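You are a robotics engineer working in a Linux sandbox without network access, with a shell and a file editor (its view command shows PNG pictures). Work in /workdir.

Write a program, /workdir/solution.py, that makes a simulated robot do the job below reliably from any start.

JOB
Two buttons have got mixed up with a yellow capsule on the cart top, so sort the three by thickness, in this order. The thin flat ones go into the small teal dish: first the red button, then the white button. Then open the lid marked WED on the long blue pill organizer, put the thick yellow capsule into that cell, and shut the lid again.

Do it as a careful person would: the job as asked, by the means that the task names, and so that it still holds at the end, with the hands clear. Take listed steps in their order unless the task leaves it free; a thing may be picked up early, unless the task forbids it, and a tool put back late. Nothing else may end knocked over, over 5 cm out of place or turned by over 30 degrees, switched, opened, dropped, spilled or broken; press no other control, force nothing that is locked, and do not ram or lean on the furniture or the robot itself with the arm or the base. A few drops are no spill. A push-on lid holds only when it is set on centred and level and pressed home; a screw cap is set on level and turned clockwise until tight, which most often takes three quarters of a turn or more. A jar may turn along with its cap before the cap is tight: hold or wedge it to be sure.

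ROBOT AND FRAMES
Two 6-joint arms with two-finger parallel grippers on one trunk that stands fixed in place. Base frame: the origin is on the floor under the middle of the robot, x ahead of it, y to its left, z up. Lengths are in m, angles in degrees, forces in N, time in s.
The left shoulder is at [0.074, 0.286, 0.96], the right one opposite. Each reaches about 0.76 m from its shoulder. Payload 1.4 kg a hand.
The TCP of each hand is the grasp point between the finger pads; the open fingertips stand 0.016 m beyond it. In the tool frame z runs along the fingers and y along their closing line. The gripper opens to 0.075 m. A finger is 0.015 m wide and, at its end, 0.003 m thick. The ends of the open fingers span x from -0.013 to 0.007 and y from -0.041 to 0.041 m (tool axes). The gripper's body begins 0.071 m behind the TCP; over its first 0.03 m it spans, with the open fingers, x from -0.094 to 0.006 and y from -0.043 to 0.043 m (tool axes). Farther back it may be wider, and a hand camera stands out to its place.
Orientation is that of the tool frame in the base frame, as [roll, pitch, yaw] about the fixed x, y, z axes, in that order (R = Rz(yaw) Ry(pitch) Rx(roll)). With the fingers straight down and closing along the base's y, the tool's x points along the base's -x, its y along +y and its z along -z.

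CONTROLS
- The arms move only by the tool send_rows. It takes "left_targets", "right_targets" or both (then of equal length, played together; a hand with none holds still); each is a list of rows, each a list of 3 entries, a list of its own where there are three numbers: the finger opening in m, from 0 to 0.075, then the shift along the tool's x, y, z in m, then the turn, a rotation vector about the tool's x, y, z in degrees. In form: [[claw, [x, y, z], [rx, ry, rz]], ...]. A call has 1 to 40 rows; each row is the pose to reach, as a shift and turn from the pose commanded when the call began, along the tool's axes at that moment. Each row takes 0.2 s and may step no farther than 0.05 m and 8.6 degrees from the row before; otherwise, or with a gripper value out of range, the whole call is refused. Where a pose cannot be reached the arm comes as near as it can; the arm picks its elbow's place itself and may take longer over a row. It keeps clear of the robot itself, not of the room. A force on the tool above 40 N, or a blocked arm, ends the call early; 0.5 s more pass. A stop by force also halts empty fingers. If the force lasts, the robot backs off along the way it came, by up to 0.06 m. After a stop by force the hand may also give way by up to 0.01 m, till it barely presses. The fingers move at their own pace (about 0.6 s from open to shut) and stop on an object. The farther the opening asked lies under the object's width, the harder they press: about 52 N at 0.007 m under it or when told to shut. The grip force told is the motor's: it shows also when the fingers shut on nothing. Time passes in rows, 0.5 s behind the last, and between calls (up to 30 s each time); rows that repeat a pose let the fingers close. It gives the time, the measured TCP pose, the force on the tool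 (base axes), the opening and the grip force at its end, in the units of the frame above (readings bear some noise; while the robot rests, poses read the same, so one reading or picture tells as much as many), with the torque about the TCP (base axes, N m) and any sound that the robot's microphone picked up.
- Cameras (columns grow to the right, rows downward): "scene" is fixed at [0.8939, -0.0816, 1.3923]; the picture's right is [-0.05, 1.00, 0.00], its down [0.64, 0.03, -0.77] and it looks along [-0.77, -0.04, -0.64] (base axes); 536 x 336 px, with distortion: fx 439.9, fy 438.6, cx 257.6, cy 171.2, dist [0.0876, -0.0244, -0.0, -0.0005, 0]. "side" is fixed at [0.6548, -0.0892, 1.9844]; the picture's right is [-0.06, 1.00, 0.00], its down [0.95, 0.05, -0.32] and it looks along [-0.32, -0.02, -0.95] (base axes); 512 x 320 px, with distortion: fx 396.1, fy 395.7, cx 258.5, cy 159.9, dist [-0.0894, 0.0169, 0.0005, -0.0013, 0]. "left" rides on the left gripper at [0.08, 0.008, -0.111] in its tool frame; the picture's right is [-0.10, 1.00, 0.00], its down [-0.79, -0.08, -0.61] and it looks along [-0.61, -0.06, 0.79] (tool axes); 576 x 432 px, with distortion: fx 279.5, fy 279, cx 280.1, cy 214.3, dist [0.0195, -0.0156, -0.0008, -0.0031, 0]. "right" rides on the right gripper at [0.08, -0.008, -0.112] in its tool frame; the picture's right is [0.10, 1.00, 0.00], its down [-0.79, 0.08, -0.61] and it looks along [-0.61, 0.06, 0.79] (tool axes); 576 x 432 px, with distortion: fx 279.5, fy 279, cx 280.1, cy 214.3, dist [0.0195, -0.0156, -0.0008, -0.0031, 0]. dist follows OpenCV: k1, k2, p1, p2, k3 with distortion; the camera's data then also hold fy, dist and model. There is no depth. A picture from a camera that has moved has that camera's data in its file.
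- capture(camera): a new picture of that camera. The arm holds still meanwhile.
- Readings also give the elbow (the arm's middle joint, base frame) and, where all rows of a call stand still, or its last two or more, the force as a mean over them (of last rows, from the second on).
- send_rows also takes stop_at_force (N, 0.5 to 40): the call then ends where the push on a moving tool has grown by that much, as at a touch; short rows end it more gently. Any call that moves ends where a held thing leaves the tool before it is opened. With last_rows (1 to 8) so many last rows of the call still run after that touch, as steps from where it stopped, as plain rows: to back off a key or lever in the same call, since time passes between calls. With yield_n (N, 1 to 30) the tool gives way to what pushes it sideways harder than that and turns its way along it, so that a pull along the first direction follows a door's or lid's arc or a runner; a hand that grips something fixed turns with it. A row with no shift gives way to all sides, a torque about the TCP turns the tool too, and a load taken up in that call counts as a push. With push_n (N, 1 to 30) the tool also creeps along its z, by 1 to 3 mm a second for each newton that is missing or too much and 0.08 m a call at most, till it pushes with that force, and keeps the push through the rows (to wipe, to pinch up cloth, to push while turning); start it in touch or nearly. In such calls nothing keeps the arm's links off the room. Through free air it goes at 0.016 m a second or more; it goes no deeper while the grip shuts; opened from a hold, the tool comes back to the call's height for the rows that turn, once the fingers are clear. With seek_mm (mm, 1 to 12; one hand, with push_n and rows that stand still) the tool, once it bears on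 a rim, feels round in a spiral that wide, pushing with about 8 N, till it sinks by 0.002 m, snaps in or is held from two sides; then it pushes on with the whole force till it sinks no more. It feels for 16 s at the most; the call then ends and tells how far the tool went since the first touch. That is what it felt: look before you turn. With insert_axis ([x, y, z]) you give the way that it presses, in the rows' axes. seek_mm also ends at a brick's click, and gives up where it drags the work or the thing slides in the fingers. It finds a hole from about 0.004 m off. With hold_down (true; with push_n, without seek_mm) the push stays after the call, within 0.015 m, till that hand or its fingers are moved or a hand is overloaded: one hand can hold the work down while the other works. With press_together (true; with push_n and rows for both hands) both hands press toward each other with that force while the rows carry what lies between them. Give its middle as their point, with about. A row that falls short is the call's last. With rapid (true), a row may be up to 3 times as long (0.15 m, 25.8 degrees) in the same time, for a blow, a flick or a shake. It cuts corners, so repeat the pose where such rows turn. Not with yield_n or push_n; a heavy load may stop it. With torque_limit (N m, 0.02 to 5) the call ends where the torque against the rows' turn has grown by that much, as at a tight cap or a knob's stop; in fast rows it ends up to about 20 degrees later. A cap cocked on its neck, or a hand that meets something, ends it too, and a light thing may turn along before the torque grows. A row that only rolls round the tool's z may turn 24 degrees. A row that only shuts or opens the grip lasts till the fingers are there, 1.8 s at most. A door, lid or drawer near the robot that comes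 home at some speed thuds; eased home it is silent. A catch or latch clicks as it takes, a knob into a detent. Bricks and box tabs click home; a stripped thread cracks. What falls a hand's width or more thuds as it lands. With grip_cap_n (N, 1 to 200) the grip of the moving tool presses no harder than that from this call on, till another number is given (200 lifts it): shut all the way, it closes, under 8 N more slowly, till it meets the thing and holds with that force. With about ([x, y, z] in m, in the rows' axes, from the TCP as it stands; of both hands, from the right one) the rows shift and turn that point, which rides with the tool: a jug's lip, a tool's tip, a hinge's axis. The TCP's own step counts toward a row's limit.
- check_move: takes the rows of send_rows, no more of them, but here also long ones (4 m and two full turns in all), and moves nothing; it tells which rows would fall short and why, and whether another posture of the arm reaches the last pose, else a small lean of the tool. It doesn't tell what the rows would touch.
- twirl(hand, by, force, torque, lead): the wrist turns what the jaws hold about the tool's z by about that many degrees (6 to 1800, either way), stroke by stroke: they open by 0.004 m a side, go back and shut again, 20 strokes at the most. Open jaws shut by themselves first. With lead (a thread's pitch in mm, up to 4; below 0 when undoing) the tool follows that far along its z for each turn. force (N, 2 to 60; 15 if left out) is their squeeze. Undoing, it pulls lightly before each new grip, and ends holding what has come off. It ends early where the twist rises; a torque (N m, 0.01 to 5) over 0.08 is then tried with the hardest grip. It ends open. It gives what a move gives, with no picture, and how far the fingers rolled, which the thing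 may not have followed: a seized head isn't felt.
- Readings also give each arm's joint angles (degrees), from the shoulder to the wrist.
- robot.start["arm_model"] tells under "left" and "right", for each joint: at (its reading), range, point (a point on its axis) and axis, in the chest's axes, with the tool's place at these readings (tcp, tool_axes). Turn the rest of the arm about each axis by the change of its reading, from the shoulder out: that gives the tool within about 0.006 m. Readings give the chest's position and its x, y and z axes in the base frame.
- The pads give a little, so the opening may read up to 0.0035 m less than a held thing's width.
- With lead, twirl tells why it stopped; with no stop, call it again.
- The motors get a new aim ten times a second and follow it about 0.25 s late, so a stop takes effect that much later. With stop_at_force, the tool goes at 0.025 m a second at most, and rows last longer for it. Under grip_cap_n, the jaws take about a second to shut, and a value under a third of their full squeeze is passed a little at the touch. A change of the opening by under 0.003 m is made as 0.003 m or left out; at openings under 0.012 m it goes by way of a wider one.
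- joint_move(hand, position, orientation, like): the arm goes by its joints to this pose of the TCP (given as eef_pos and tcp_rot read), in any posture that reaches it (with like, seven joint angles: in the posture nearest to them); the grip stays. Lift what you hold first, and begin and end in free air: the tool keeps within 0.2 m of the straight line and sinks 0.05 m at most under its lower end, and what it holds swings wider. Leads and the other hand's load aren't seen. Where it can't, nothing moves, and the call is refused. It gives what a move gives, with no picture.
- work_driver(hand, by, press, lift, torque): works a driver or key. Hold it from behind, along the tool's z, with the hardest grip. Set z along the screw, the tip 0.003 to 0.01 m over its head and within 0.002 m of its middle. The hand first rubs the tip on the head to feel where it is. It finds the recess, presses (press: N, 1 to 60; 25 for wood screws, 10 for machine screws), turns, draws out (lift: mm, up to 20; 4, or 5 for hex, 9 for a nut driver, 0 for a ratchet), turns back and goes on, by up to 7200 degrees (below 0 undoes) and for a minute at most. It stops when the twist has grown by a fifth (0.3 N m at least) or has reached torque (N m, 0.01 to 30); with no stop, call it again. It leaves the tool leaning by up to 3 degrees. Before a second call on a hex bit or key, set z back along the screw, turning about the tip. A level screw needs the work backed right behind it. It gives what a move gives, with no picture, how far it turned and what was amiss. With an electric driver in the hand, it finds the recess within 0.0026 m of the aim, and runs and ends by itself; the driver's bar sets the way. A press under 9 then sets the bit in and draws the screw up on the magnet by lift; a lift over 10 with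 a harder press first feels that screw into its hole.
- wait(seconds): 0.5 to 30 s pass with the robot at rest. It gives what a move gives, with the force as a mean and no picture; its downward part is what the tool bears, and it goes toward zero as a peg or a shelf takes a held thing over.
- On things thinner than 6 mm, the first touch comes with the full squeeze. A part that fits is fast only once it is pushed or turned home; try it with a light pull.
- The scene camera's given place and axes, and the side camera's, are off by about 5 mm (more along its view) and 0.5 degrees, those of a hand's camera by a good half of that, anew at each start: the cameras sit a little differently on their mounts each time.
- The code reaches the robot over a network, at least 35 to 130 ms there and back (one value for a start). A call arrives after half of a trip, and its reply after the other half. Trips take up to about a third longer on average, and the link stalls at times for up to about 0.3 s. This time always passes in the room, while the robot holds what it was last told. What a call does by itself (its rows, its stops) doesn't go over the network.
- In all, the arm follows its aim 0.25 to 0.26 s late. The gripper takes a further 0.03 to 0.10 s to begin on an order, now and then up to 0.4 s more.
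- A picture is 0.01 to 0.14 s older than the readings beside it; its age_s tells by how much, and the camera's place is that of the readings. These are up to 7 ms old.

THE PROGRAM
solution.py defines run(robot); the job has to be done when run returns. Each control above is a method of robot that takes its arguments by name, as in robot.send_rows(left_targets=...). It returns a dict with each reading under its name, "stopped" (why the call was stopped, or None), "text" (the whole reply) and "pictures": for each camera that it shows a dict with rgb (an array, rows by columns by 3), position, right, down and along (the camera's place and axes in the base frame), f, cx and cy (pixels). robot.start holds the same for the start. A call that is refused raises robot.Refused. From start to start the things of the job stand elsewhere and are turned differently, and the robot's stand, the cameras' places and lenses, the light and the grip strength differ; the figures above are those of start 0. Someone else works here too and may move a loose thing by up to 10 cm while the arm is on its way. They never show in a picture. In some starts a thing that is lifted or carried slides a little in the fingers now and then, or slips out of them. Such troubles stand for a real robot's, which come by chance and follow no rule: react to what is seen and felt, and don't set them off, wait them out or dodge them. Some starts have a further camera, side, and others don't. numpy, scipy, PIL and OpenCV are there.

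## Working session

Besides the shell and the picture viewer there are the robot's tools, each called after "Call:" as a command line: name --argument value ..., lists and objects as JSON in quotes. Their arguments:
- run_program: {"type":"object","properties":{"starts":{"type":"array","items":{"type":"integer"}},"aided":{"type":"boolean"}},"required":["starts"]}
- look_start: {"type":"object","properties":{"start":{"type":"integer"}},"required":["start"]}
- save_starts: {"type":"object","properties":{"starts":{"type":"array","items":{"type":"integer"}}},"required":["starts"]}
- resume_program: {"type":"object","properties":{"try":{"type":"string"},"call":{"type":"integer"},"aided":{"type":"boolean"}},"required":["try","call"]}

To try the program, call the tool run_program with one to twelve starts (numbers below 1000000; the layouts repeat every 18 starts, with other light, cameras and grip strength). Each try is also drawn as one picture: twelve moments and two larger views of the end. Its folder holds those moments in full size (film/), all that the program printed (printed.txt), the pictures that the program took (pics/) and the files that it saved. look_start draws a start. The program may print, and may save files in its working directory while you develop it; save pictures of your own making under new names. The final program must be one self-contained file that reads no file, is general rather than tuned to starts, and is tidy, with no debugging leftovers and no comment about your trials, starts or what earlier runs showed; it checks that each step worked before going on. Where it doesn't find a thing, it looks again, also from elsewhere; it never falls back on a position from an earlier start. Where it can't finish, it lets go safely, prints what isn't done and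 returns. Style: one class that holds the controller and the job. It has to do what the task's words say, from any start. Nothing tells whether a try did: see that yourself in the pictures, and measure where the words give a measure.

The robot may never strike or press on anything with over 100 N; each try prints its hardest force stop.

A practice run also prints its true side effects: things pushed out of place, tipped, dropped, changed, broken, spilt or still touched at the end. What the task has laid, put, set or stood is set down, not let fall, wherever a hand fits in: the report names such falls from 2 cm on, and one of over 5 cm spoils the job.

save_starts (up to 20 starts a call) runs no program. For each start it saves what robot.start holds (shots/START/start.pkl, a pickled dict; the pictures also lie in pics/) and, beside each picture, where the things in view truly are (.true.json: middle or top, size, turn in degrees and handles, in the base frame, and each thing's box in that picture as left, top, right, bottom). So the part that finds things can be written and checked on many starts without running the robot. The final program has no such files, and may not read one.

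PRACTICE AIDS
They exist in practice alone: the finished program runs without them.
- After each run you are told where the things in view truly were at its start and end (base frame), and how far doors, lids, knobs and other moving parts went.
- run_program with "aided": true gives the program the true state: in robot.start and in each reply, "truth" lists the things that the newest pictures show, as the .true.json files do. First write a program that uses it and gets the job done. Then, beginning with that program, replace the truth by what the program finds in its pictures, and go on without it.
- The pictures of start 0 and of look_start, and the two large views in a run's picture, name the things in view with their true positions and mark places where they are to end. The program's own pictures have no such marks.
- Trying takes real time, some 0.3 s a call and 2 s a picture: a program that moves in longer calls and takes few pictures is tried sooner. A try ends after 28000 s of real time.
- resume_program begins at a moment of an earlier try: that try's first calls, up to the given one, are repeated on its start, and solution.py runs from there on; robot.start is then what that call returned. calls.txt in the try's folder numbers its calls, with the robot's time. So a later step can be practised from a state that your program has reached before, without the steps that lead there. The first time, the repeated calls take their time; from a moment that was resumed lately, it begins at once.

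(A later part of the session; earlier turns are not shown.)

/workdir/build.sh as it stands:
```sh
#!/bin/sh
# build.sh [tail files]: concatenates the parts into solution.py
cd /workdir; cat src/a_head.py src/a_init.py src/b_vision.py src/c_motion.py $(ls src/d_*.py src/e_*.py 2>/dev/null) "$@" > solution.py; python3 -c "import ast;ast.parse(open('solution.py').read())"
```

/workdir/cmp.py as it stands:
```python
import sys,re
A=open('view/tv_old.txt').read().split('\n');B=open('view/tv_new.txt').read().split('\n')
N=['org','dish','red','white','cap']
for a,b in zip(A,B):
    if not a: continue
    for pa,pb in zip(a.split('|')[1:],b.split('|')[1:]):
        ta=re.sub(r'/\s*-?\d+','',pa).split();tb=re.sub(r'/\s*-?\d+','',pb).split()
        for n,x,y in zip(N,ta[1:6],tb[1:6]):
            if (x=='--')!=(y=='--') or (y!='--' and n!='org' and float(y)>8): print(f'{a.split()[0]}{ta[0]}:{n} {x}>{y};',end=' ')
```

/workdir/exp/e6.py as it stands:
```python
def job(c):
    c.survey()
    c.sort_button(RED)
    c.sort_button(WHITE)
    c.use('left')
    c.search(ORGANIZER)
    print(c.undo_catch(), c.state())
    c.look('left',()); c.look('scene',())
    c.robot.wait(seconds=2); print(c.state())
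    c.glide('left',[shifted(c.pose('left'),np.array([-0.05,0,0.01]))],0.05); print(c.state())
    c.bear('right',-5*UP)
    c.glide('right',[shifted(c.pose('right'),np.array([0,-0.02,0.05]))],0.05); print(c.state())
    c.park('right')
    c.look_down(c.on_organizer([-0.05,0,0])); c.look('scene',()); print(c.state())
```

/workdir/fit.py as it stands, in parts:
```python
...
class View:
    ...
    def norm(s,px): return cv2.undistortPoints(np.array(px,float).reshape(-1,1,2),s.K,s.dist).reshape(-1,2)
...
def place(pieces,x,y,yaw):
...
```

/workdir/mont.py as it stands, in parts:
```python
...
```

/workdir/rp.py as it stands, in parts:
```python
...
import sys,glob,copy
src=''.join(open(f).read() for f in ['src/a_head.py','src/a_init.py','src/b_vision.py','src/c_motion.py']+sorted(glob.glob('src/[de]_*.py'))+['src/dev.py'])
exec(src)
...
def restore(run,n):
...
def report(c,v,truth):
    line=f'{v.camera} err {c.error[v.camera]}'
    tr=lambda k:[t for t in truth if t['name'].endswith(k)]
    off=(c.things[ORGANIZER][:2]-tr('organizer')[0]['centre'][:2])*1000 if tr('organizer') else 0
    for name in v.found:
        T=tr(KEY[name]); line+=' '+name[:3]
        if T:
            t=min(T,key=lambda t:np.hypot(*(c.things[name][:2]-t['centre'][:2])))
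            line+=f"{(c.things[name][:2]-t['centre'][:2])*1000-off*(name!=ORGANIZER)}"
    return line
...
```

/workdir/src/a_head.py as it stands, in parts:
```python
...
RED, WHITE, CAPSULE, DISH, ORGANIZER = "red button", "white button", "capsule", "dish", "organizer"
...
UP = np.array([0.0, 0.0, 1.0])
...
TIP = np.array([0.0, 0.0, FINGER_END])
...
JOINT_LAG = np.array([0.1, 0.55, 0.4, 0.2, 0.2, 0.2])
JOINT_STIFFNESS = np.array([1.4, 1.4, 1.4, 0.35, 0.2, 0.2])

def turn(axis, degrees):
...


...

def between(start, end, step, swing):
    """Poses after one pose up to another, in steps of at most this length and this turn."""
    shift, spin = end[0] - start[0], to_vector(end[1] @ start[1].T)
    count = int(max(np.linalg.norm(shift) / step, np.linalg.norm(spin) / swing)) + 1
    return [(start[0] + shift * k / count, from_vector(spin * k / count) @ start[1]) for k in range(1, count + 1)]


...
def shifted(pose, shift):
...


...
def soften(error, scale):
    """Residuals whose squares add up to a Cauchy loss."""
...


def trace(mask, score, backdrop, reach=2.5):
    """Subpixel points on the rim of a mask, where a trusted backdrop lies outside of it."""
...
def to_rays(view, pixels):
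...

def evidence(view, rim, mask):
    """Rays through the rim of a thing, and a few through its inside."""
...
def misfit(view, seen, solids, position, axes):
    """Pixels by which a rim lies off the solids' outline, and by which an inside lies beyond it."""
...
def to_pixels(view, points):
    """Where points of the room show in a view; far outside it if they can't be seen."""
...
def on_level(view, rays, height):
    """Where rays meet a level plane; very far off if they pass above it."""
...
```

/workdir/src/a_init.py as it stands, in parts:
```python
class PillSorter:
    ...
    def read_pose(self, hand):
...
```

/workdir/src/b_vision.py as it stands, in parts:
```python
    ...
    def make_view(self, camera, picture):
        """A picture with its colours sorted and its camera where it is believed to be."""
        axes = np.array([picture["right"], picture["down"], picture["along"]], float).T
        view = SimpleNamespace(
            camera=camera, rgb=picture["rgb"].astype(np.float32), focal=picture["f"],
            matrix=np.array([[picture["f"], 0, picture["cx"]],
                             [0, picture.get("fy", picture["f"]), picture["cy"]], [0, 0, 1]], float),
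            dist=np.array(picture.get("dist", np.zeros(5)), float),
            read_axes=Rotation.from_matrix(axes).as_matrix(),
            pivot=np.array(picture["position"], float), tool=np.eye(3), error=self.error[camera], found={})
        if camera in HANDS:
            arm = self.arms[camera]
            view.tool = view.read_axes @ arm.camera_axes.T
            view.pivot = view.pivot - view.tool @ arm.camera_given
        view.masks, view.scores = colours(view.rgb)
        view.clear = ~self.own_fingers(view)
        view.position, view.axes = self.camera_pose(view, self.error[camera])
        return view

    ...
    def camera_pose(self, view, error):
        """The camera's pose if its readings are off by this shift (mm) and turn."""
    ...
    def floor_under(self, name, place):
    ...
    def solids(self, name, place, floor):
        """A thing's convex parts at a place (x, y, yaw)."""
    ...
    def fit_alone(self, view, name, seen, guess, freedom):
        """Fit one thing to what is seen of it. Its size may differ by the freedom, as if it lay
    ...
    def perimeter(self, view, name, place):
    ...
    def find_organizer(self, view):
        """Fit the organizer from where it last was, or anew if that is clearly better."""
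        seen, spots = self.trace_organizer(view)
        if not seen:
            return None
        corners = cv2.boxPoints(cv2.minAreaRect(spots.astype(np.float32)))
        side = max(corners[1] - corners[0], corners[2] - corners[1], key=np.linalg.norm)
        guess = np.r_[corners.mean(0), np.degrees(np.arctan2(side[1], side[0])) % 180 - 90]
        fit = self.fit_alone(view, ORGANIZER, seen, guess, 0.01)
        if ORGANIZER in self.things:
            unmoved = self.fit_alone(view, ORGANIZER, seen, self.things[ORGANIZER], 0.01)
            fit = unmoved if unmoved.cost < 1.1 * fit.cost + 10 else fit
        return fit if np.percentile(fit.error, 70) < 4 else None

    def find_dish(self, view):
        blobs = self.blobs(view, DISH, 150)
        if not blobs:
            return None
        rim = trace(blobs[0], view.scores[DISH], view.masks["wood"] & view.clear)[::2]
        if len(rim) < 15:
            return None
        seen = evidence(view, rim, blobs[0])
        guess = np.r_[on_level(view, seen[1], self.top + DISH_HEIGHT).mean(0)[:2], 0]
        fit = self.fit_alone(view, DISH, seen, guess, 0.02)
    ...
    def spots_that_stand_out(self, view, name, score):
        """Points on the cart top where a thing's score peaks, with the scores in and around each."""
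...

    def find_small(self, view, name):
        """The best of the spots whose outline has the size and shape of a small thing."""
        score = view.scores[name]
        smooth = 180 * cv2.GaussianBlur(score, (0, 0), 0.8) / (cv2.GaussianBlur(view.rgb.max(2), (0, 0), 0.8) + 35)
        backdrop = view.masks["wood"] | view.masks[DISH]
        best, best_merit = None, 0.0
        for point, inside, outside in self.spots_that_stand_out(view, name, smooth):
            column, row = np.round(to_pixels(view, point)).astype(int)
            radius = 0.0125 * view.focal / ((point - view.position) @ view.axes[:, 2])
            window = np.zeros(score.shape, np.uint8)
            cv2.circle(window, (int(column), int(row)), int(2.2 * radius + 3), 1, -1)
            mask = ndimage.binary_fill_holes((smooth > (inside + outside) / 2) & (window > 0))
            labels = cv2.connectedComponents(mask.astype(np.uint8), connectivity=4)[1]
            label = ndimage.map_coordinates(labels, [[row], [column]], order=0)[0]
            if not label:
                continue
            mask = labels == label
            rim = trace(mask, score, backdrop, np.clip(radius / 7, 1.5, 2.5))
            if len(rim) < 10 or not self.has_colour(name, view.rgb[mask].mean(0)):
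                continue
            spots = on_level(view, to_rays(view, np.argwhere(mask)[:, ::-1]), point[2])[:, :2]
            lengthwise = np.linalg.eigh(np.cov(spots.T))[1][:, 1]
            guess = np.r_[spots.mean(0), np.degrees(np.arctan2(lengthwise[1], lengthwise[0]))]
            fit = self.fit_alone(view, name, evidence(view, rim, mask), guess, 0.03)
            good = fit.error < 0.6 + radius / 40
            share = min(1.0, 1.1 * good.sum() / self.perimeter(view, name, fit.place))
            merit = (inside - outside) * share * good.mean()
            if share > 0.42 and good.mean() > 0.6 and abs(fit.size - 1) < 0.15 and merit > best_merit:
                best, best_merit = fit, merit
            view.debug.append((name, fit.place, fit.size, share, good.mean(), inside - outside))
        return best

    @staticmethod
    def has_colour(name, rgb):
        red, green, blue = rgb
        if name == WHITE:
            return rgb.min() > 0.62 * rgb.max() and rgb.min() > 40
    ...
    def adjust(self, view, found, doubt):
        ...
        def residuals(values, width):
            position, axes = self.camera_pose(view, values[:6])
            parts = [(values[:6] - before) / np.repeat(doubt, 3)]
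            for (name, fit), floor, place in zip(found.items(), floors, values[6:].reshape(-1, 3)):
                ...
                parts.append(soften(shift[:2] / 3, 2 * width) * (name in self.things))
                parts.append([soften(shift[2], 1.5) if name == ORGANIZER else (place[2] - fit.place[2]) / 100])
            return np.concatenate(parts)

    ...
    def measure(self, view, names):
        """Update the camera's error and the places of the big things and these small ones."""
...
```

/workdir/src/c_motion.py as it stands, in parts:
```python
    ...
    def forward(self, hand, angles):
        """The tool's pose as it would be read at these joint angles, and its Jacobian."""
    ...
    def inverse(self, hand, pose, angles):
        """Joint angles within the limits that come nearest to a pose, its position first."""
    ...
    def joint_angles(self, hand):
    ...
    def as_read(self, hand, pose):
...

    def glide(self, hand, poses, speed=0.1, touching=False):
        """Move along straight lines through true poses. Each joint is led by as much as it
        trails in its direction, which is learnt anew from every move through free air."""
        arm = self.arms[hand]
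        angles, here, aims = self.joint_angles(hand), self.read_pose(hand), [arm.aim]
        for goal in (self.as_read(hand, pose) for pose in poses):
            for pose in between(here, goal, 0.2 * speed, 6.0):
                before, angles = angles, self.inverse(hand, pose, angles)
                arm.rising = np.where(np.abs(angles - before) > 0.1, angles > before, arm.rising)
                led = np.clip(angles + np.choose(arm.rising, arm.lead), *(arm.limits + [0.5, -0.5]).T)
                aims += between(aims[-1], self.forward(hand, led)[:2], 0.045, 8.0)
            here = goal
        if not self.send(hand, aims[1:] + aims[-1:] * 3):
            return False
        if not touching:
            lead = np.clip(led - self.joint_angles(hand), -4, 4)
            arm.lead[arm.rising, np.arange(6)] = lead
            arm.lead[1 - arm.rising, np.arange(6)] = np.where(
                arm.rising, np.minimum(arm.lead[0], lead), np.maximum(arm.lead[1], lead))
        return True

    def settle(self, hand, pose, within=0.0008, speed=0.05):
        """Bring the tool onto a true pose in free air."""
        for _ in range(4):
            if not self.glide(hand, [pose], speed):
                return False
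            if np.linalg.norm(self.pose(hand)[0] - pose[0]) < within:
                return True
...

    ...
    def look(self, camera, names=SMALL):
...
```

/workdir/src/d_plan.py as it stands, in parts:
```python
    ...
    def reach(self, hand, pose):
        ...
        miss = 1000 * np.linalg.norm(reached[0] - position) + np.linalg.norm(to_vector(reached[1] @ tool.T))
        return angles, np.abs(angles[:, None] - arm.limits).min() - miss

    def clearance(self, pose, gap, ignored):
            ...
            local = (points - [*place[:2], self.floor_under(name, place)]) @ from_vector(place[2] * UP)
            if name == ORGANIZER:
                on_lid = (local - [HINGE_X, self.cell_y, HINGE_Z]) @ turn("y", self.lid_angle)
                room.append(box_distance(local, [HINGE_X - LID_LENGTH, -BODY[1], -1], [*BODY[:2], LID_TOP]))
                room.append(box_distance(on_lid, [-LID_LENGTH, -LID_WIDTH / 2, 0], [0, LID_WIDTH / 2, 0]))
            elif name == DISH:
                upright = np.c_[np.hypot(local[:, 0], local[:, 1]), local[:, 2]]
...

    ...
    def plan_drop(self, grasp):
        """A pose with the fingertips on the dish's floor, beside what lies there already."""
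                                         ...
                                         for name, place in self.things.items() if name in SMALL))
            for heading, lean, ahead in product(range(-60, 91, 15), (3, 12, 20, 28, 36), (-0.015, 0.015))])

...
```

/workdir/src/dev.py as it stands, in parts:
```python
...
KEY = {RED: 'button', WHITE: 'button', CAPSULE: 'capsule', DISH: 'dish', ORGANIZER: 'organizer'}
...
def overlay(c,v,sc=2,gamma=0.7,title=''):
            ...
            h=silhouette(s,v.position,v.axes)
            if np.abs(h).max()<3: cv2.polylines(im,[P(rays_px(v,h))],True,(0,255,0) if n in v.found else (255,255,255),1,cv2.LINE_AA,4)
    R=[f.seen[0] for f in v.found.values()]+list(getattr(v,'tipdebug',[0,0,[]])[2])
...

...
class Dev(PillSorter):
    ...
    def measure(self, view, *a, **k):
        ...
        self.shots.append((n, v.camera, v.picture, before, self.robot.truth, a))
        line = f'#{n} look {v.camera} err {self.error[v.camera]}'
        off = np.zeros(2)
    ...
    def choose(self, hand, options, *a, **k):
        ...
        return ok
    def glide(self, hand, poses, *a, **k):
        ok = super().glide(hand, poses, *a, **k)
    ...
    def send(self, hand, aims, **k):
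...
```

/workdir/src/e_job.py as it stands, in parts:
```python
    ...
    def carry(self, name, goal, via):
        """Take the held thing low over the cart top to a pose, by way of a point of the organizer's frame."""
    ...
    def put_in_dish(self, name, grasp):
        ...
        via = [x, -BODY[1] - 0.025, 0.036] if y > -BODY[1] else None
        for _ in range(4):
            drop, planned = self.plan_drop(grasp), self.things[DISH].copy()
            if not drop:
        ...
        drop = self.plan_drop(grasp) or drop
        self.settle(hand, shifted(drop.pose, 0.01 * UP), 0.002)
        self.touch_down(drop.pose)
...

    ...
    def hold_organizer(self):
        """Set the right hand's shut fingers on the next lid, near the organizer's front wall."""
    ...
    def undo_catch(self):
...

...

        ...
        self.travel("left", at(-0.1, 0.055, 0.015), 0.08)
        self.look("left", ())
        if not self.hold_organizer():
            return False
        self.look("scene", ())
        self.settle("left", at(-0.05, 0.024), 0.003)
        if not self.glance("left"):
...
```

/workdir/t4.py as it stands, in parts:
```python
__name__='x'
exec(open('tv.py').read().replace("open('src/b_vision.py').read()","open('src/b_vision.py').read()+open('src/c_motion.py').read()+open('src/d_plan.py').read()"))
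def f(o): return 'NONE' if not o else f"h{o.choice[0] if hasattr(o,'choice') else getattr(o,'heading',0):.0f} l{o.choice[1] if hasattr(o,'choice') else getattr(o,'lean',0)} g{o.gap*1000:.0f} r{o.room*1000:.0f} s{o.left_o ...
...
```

```bash
cd /workdir && python3 - <<'E'
__name__='x'
exec(open('/workdir/rp.py').read())
for n in (3,6,8,11,13,16,21,24,35,37,40,45,47):
    c,v,t,a=restore(11,n); c.measure(v,*a); c.top=0.8
    tr=lambda k:[x for x in t if x['name'].endswith(k)]
    P={}
    for name,f in v.found.items():
        T=tr(KEY[name])
        if T:
            x=min(T,key=lambda x:np.hypot(*(f.place[:2]-x['centre'][:2]))); P[name]=np.r_[x['centre'][:2],0 if name==ORGANIZER else f.place[2]]
    if DISH in P: c.things[DISH]=P[DISH]
    def res(e,w):
        return np.concatenate([soften(misfit(v,v.found[k].seen,c.solids(k,P[k],c.floor_under(k,P[k])),*c.camera_pose(v,e))[0],w) for k in P]+[e/50])
    e=v.error
    for w in (10,1): e=least_squares(res,e,args=(w,)).x
    print(n,e,list(P),'rms',np.std(res(e,1)).round(2), 'tipz',(c.read_pose('right')[0]+c.read_pose('right')[1]@TIP)*1000)
E
```

```text
3 [-6.1 11.3  3.1  1.7 -2.5 -1.6] ['organizer', 'dish', 'red button'] rms 0.39 tipz [405.5 109.5 915.1]
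6 [-6.6  7.9  2.1  1.5 -3.1 -1.3] ['organizer', 'dish'] rms 0.37 tipz [465.   34.6 864.5]
8 [-5.   8.1 -0.3  1.2 -3.4 -1.6] ['organizer', 'dish', 'red button', 'white button', 'capsule'] rms 0.52 tipz [380.5  27.8 920. ]
11 [-5.5  8.8  0.8  1.3 -3.1 -1.3] ['organizer', 'dish', 'red button', 'capsule'] rms 0.52 tipz [394.8  27.  838.8]
13 [-5.6  8.5  0.8  1.2 -3.  -1.4] ['organizer', 'dish', 'red button'] rms 0.43 tipz [398.7  25.  818.7]
16 [-6.4  7.9  2.6  1.  -2.3 -1.8] ['organizer', 'red button'] rms 0.35 tipz [399.1  26.9 801.4]
21 [ 7.1  9.3 16.8  2.  -8.1 -1.4] ['organizer', 'dish'] rms 0.58 tipz [ 532.6 -120.1  819.5]
24 [-8.1  1.3 -0.1  0.8 -4.4 -1.3] ['organizer', 'dish'] rms 0.52 tipz [ 534.9 -118.7  824.7]
35 [-5.9  4.9  2.   0.6 -4.2 -1.9] ['organizer', 'dish', 'red button'] rms 0.4 tipz [ 526.1 -111.4  914.8]
37 [-3.3  6.4  3.7  0.8 -3.3 -1.7] ['organizer', 'dish', 'red button', 'white button', 'capsule'] rms 0.46 tipz [ 342.  -122.7  913.2]
40 [-2.6  6.7  1.4  0.9 -3.4 -1.3] ['organizer', 'white button'] rms 0.28 tipz [ 348.6 -122.5  818.8]
45 [-4.1  6.8  4.   1.  -3.2 -1.3] ['organizer', 'dish', 'white button'] rms 0.31 tipz [ 356.1 -116.5  839.4]
47 [-3.7  6.5  3.7  1.1 -3.  -1.3] ['organizer', 'white button'] rms 0.32 tipz [ 359.6 -120.2  813.4]
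```

```bash
cd /workdir && python3 - <<'E'
s=open('src/b_vision.py').read()
old=s[s.index('    def find_small(self, view, name):'):s.index('    @staticmethod\n    def has_colour')]
new='''    def find_small(self, view, name):
        """Look for a small thing by its colour's strength, and by its share, which shadows leave alone."""
        strength = cv2.GaussianBlur(view.scores[name], (0, 0), 0.8)
        share = 180 * strength / (cv2.GaussianBlur(view.rgb.max(2), (0, 0), 0.8) + 35)
        for smooth in (strength, share) if name == CAPSULE else (share, strength):
            fits = [self.fit_small(view, name, smooth, *spot) for spot in self.spots_that_stand_out(view, name, smooth)]
            if any(fits):
                return max(filter(None, fits), key=lambda fit: fit.merit)
        return None

    def fit_small(self, view, name, smooth, point, inside, outside):
        """The fit to a spot's outline, if that has the colour, size and shape of a small thing."""
        column, row = np.round(to_pixels(view, point)).astype(int)
        radius = 0.0125 * view.focal / ((point - view.position) @ view.axes[:, 2])
        window = np.zeros(smooth.shape, np.uint8)
        cv2.circle(window, (int(column), int(row)), int(2.2 * radius + 3), 1, -1)
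        mask = ndimage.binary_fill_holes((smooth > (inside + outside) / 2) & (window > 0))
        labels = cv2.connectedComponents(mask.astype(np.uint8), connectivity=4)[1]
        label = ndimage.map_coordinates(labels, [[row], [column]], order=0)[0]
        mask = labels == label
        if not label or not self.has_colour(name, view.rgb[mask].mean(0)):
            return None
        rim = trace(mask, view.scores[name], view.masks["wood"] | view.masks[DISH], np.clip(radius / 7, 1.5, 2.5))
        if len(rim) < 10:
            return None
        spots = on_level(view, to_rays(view, np.argwhere(mask)[:, ::-1]), point[2])[:, :2]
        lengthwise = np.linalg.eigh(np.cov(spots.T))[1][:, 1]
        guess = np.r_[spots.mean(0), np.degrees(np.arctan2(lengthwise[1], lengthwise[0]))]
        fit = self.fit_alone(view, name, evidence(view, rim, mask), guess, 0.03)
        good = fit.error < 0.6 + radius / 40
        share = min(1.0, 1.1 * good.sum() / self.perimeter(view, name, fit.place))
        fit.merit = (inside - outside) * share * good.mean()
        view.debug.append((name, fit.place, fit.size, share, good.mean(), inside - outside))
        return fit if share > 0.42 and good.mean() > 0.6 and abs(fit.size - 1) < 0.15 else None

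'''
s=s.replace(old,new)
s=s.replace('''        if ORGANIZER in self.things:
            unmoved = self.fit_alone(view, ORGANIZER, seen, self.things[ORGANIZER], 0.01)
            fit = unmoved if unmoved.cost < 1.1 * fit.cost + 10 else fit
        return fit if np.percentile(fit.error, 70) < 4 else None
''','''        if ORGANIZER in self.things:
            unmoved = self.fit_alone(view, ORGANIZER, seen, self.things[ORGANIZER], 0.01)
            fit = unmoved if unmoved.cost < 1.1 * fit.cost + 10 else fit
        along = np.r_[turn("z", fit.place[2])[:2, 1] * 0.01, 0]
        slid = [misfit(view, seen, self.solids(ORGANIZER, fit.place + way, self.top), view.position, view.axes)[0]
                for way in (along, -along)]
        at_ends = (fit.error < 2) & (np.minimum(*np.abs(slid)) > 2)
        view.anchored = at_ends.sum() > 5
        if not view.anchored:
            if ORGANIZER not in self.things:
                return None
            fit.place[1] = self.things[ORGANIZER][1]
        return fit if np.percentile(fit.error, 70) < 4 else None
''')
s=s.replace('''                parts.append([soften(shift[2], 1.5) if name == ORGANIZER else (place[2] - fit.place[2]) / 100])
''','''                if name == ORGANIZER:
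                    parts.append([soften(shift[2], 1.5), 0.0 if view.anchored else 10 * shift[1]])
                else:
                    parts.append([(place[2] - fit.place[2]) / 100])
''')
s=s.replace("error=self.error[camera], found={})","error=self.error[camera],\n            found={}, anchored=False)")
open('src/b_vision.py','w').write(s)

s=open('src/c_motion.py').read()
old=s[s.index('    def glide('):s.index('    def settle(')]
new='''    def glide(self, hand, poses, speed=0.1, touching=False):
        """Move along straight lines through true poses. Each joint is led by as much as it
        trails in its direction, which is learnt anew from every move through free air."""
        arm = self.arms[hand]
        here, way = self.read_pose(hand), [self.joint_angles(hand)]
        for goal in (self.as_read(hand, pose) for pose in poses):
            for pose in between(here, goal, 0.2 * speed, 6.0):
                angles = self.inverse(hand, pose, way[-1])
                way += list(np.linspace(way[-1], angles, int(np.abs(angles - way[-1])[:4].max() / 4) + 2)[1:])
            here = goal
        aims = [arm.aim]
        for before, angles in zip(way, way[1:]):
            arm.rising = np.where(np.abs(angles - before) > 0.1, angles > before, arm.rising)
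            led = np.clip(angles + np.choose(arm.rising, arm.lead), *(arm.limits + [0.5, -0.5]).T)
            aims += between(aims[-1], self.forward(hand, led)[:2], 0.045, 8.0)
        last = aims.pop()
        aims += [between(aims[-1], last, 1.0, 360.0, 4)[2]] + [last] * 4
        if not self.send(hand, aims[1:]):
            return False
        if not touching:
            lead = np.clip(led - self.joint_angles(hand), -1.6, 1.6)
            arm.lead[arm.rising, np.arange(6)] = lead
            arm.lead[1 - arm.rising, np.arange(6)] = np.where(
                arm.rising, np.minimum(arm.lead[0], lead), np.maximum(arm.lead[1], lead))
        return True

'''
s=s.replace(old,new)
open('src/c_motion.py','w').write(s)

s=open('src/a_head.py').read()
s=s.replace('def between(start, end, step, swing):','def between(start, end, step, swing, least=1):')
s=s.replace('count = int(max(np.linalg.norm(shift) / step, np.linalg.norm(spin) / swing)) + 1','count = max(int(max(np.linalg.norm(shift) / step, np.linalg.norm(spin) / swing)) + 1, least)')
s=s.replace("JOINT_STIFFNESS =","ELBOW, LEAST_BEND = 2, 30.0\nJOINT_STIFFNESS =")
open('src/a_head.py','w').write(s)

s=open('src/d_plan.py').read()
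s=s.replace("return angles, np.abs(angles[:, None] - arm.limits).min() - miss","return angles, min(np.abs(angles[:, None] - arm.limits).min(), angles[ELBOW] - LEAST_BEND) - miss")
s=s.replace("product(range(-60, 91, 15), (3, 12, 20, 28, 36), (-0.015, 0.015))","product(range(-60, 91, 15), (3, 12, 20, 28, 36, 44), (-0.015, 0.015))")
open('src/d_plan.py','w').write(s)
s=open('src/dev.py').read()
s=s.replace("line = f'#{n} look {v.camera} err {self.error[v.camera]}'","line = f'#{n} look {v.camera} err {self.error[v.camera]} {\"A\" if v.anchored else \"\"}'")
s=s.replace("if np.abs(h).max()<3:","if np.abs(h).max()<1.7:")
open('src/dev.py','w').write(s)
s=open('rp.py').read()
s=s.replace("line=f'{v.camera} err {c.error[v.camera]}'","line=f'{v.camera} err {c.error[v.camera]} {\"A\" if v.anchored else \"\"}'")
open('rp.py','w').write(s)
E
python3 rp.py 11:all | cut -c1-150 | head -16; python3 tv.py > view/tv_new.txt; for f in old new; do grep -o -- "--" view/tv_$f.txt | wc -l; done; python3 cmp.py; python3 t4.py | grep -v hold | cut -c1-120;  python3 t4.py | grep hold | cut -c60-140
```

```text
11 0 scene err [ 0.   0.  -0.6  0.1 -0.  -0. ] A org[6.2 6. ] dis[ 1.3 -2.7]
11 3 right err [-0.2 15.  -3.   1.7 -2.5 -1.2] A org[6.1 4.1] dis[ 1.5 -0.6] red[ 0.3 -0.6] cap[-0.3  0.1]
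11 6 right err [ 0.  13.3 -3.3  1.3 -2.7 -1.1] A org[6.2 5. ] dis[ 1.1 -0.7]
11 8 right err [ 2.2 12.5 -3.8  0.9 -2.4 -1.3] A org[5.2 4.5] dis[ 1.5 -0.1] red[ 1.2 -0.5] whi[ 1.8 -3.7] cap[0.2 0.4]
11 11 right err [ 0.8 12.6 -4.6  1.3 -2.8 -1. ] A org[6.  4.4] dis[0.3 0.6] red[ 0.6 -0.6] cap[0.2 0.3]
11 13 right err [ 1.1 12.4 -5.9  1.3 -3.2 -1. ] A org[5.8 3.9] dis[0.6 1.6] red[ 0.7 -0. ]
11 16 right err [ 1.1 11.7 -4.7  1.2 -2.8 -1.1] A org[6.1 4.6] red[ 0.3 -0.9]
11 21 right err [ 5.8 11.6 11.9  3.6 -4.8 -1.2] A org[0.7 9.1] dis[-2.7 -5.7]
11 22 scene err [-2.1  1.8 -3.4  0.1  0.1 -0. ] A org[3.3 6.8] dis[ 1.5 -1.9]
11 24 right err [-1.4  6.9 -1.1  2.5 -3.6 -0.5] A org[ 7.3 13.7] dis[ 2.5 -7.9]
11 35 right err [ 3.8  9.6  1.9  1.9 -2.4 -0.5] A org[ 6.4 11.1] dis[ 2.9 -4. ] red[ 2.5 -3.4]
11 37 right err [ 6.5 10.5 -0.3  0.7 -2.7 -0.7] A org[4.9 6.9] dis[ 2.7 -0.5] red[ 4.8 -0.6] whi[ 4.5 -2.7] cap[ 0.5 -1.3]
11 40 right err [ 6.  10.6 -2.9  1.1 -2.7 -0.2]  org[5.3 7. ] whi[ 4.1 -2.6]
11 42 right err [ 6.8 10.6 -0.9  0.8 -2.7 -0.7] A org[4.9 6.8] dis[ 2.3 -0.3] red[ 4.1 -0.5] whi[ 4.7 -2.6] cap[ 0.5 -1.1]
11 45 right err [ 5.7 11.1 -0.9  0.9 -2.6 -0.4]  org[5.3 6.9] dis[ 1.4 -1.2] whi[ 4.7 -2.5]
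11 47 right err [ 5.4 10.2 -1.2  1.  -2.7 -0.4]  org[ 5.6 10.7] whi[ 4.2 -6.9]
114
87
1r:red -->1.7; 3r:dish -->1.4; 4r:red -->2.1; 4l:dish -->1.3; 7r:cap -->2.1; 8s:cap -->3.3; 10s:cap -->2.5; 10r:red -->1.3; 15s:cap 310.0>310.0; 17s:cap 196.1>196.1; 102l:dish -->2.2; 103r:dish -->1.7; 106s:red -->1.6; 107r:dish -->2.2; 110s:cap -->3.8; 110l:cap -->0.5; 111s:cap -->365.3; 111r:dish -->1.6; 112l:cap -->1.5; 117l:cap -->2.5; 120s:red -->1.8; 121l:dish -->4.3; 124s:cap -->1.2; 125r:dish -->3.2; 128s:cap -->3.4; 130l:dish -->2.5; 130l:white 7.4>8.1; 134l:red -->0.9; 137s:red -->0.5; 139l:dish -->1.3; 0 y-0.027 | h0 l12 g46 r46 s56 m12 > r8 s50 m8 | h0 l12 g46 r20 s57 m12 > r4 s46 m4 | cap h-20 l12 g34 r21 s50 m12 / h-2
1 y0.106 | h0 l12 g46 r17 s36 m12 > r8 s19 m8 | h0 l12 g46 r48 s55 m12 > r6 s24 m4 | cap h21 l12 g34 r17 s50 m12 / h21 l
2 y0.059 | h0 l12 g46 r15 s44 m12 > r8 s39 m8 | h0 l12 g46 r14 s44 m12 > r4 s25 m4 | cap h-66 l12 g24 r-1 s45 m-5 / h126
3 y0.02 | h0 l12 g46 r12 s47 m12 > r8 s43 m8 | h0 l12 g46 r45 s52 m12 > r4 s35 m4 | cap h14 l36 g34 r14 s58 m7 / h14 l36
4 y0.117 | h0 l12 g46 r14 s37 m12 > r8 s31 m8 | h0 l12 g46 r48 s54 m12 > r4 s12 m4 | cap h-16 l12 g34 r13 s52 m12 / h-16
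5 y0.1 | h0 l12 g46 r22 s27 m12 > r8 s52 m8 | h0 l12 g46 r36 s47 m12 > r4 s48 m4 | cap h-34 l-6 g34 r16 s32 m9 / h-22 l2
6 y0.197 | h0 l28 g36 r2 s18 m-2 > r8 s62 m8 | h0 l36 g46 r14 s49 m8 > r8 s42 m2 | cap h6 l12 g34 r30 s53 m-2 / NONE
7 y0.07 | h0 l12 g46 r38 s42 m12 > r8 s43 m8 | h0 l12 g46 r41 s49 m12 > r4 s36 m4 | cap h-14 l12 g34 r41 s58 m12 / h10 l
8 y0.113 | h15 l12 g36 r11 s8 m9 > r8 s7 m7 | h0 l12 g46 r23 s33 m12 > r6 s12 m4 | cap h-19 l12 g34 r14 s59 m-2 / NONE
9 y0.12 | h0 l36 g46 r13 s54 m8 > r9 s63 m9 | h0 l12 g46 r22 s53 m12 > r8 s46 m8 | cap h2 l20 g34 r13 s46 m10 / h2 l36 g
10 y0.07 | h0 l20 g46 r12 s27 m11 > r8 s50 m6 | h0 l12 g46 r13 s48 m12 > r4 s46 m4 | cap h-6 l36 g34 r10 s35 m5 / h-6 l3
11 y0.07 | h0 l36 g46 r13 s47 m8 > r9 s45 m9 | h15 l20 g46 r13 s62 m10 > r6 s55 m6 | cap h79 l12 g34 r27 s10 m10 / h79 l
12 y0.07 | h0 l36 g46 r12 s54 m8 > r9 s66 m9 | h0 l12 g46 r12 s45 m12 > r8 s36 m8 | cap h-26 l28 g34 r11 s50 m0 / h94 l2
13 y0.12 | h0 l12 g46 r17 s24 m12 > r8 s40 m8 | h0 l12 g46 r48 s53 m12 > r4 s32 m4 | cap h53 l12 g34 r32 s36 m11 / h53 l
14 y-0.023 | h0 l12 g46 r14 s53 m12 > r8 s50 m8 | h0 l12 g46 r17 s58 m12 > r4 s46 m4 | cap h32 l12 g34 r19 s29 m11 / h32
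15 y0.103 | h0 l12 g46 r16 s30 m12 > r8 s41 m8 | h0 l12 g46 r18 s50 m12 > r4 s32 m4 | cap h4 l28 g34 r14 s66 m9 / h4 l28
16 y0.075 | h0 l28 g46 r13 s42 m10 > r8 s60 m8 | h0 l12 g46 r40 s49 m12 > r8 s40 m8 | cap h14 l12 g34 r35 s49 m10 / h14 
17 y0.02 | h0 l36 g46 r15 s61 m8 > r9 s61 m9 | h0 l12 g46 r17 s51 m12 > r8 s26 m8 | cap h9 l36 g34 r8 s52 m0 / h9 l36 g3
2 m11 | cell h0 l18 g10 r56 s22 m12 | close h0 l32 g0 r105 s14 m5 0.8s
 m12 | cell h0 l18 g10 r56 s50 m12 | close h0 l14 g0 r117 s10 m11 0.7s
 m12 | cell h0 l18 g10 r46 s46 m12 | close h0 l20 g0 r115 s15 m9 0.7s
 m11 | cell h0 l18 g10 r43 s26 m12 | close h0 l30 g0 r107 s11 m6 0.8s
 m12 | cell h0 l18 g10 r56 s51 m12 | close h0 l14 g0 r117 s14 m11 0.7s
m10 | cell h0 l18 g10 r56 s50 m12 | close h0 l14 g0 r117 s9 m11 0.8s
m11 | cell h0 l18 g10 r56 s56 m12 | close h0 l10 g0 r118 s19 m12 2.2s
 m12 | cell h0 l18 g10 r56 s40 m12 | close h0 l24 g0 r114 s13 m8 1.2s
 m12 | cell h0 l18 g10 r56 s51 m12 | close h0 l14 g0 r117 s13 m11 2.3s
 m12 | cell h0 l18 g10 r56 s56 m12 | close h0 l10 g0 r118 s24 m12 0.7s
 m12 | cell h0 l18 g10 r56 s51 m12 | close h0 l12 g0 r118 s14 m11 0.7s
 m12 | cell h0 l18 g10 r56 s50 m12 | close h0 l12 g0 r118 s8 m11 0.7s
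 m12 | cell h0 l18 g10 r56 s46 m12 | close h0 l20 g0 r115 s13 m9 1.1s
 m12 | cell h0 l18 g10 r56 s47 m12 | close h0 l20 g0 r115 s12 m9 0.7s
2 m11 | cell h0 l18 g10 r56 s24 m12 | close h0 l30 g0 r106 s9 m6 0.8s
 m12 | cell h0 l18 g10 r46 s38 m12 | close h0 l24 g0 r114 s8 m7 0.7s
 m12 | cell h0 l18 g10 r56 s32 m12 | close h0 l28 g0 r112 s13 m7 0.8s
3 m11 | cell h0 l18 g10 r56 s44 m12 | close h0 l20 g0 r115 s12 m9 0.8s
```

```bash
cd /workdir && python3 - <<'E'
s=open('src/e_job.py').read()
old=s[s.index('        for _ in range(4):\n            drop, planned'):s.index('        self.settle(hand, shifted(drop.pose, 0.01')]
new='''        seen = False
        for _ in range(6):
            drop = self.plan_drop(grasp)
            if not drop:
                raise RuntimeError("the dish can't be reached")
            hover = shifted(drop.pose, 0.03 * UP)
            if seen and np.linalg.norm(self.pose(hand)[0] - hover[0]) < 0.007:
                break
            if not self.carry(name, hover, via):
                return
            seen, via = DISH in self.look(hand, [other for other in (RED, WHITE) if other != name]).found, None
            if not seen:
                self.look("scene", ())
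        else:
            raise RuntimeError("the dish is nowhere to be seen")
'''
s=s.replace(old,new)
s=s.replace('''        self.look("left", ())
        if not self.hold_organizer():
            return False
        self.look("scene", ())
''','''        if not self.hold_organizer():
            return False
        self.look("left", ())
''')
open('src/e_job.py','w').write(s)
E
./build.sh src/dev.py exp/e6.py
```

```text
(no output)
```

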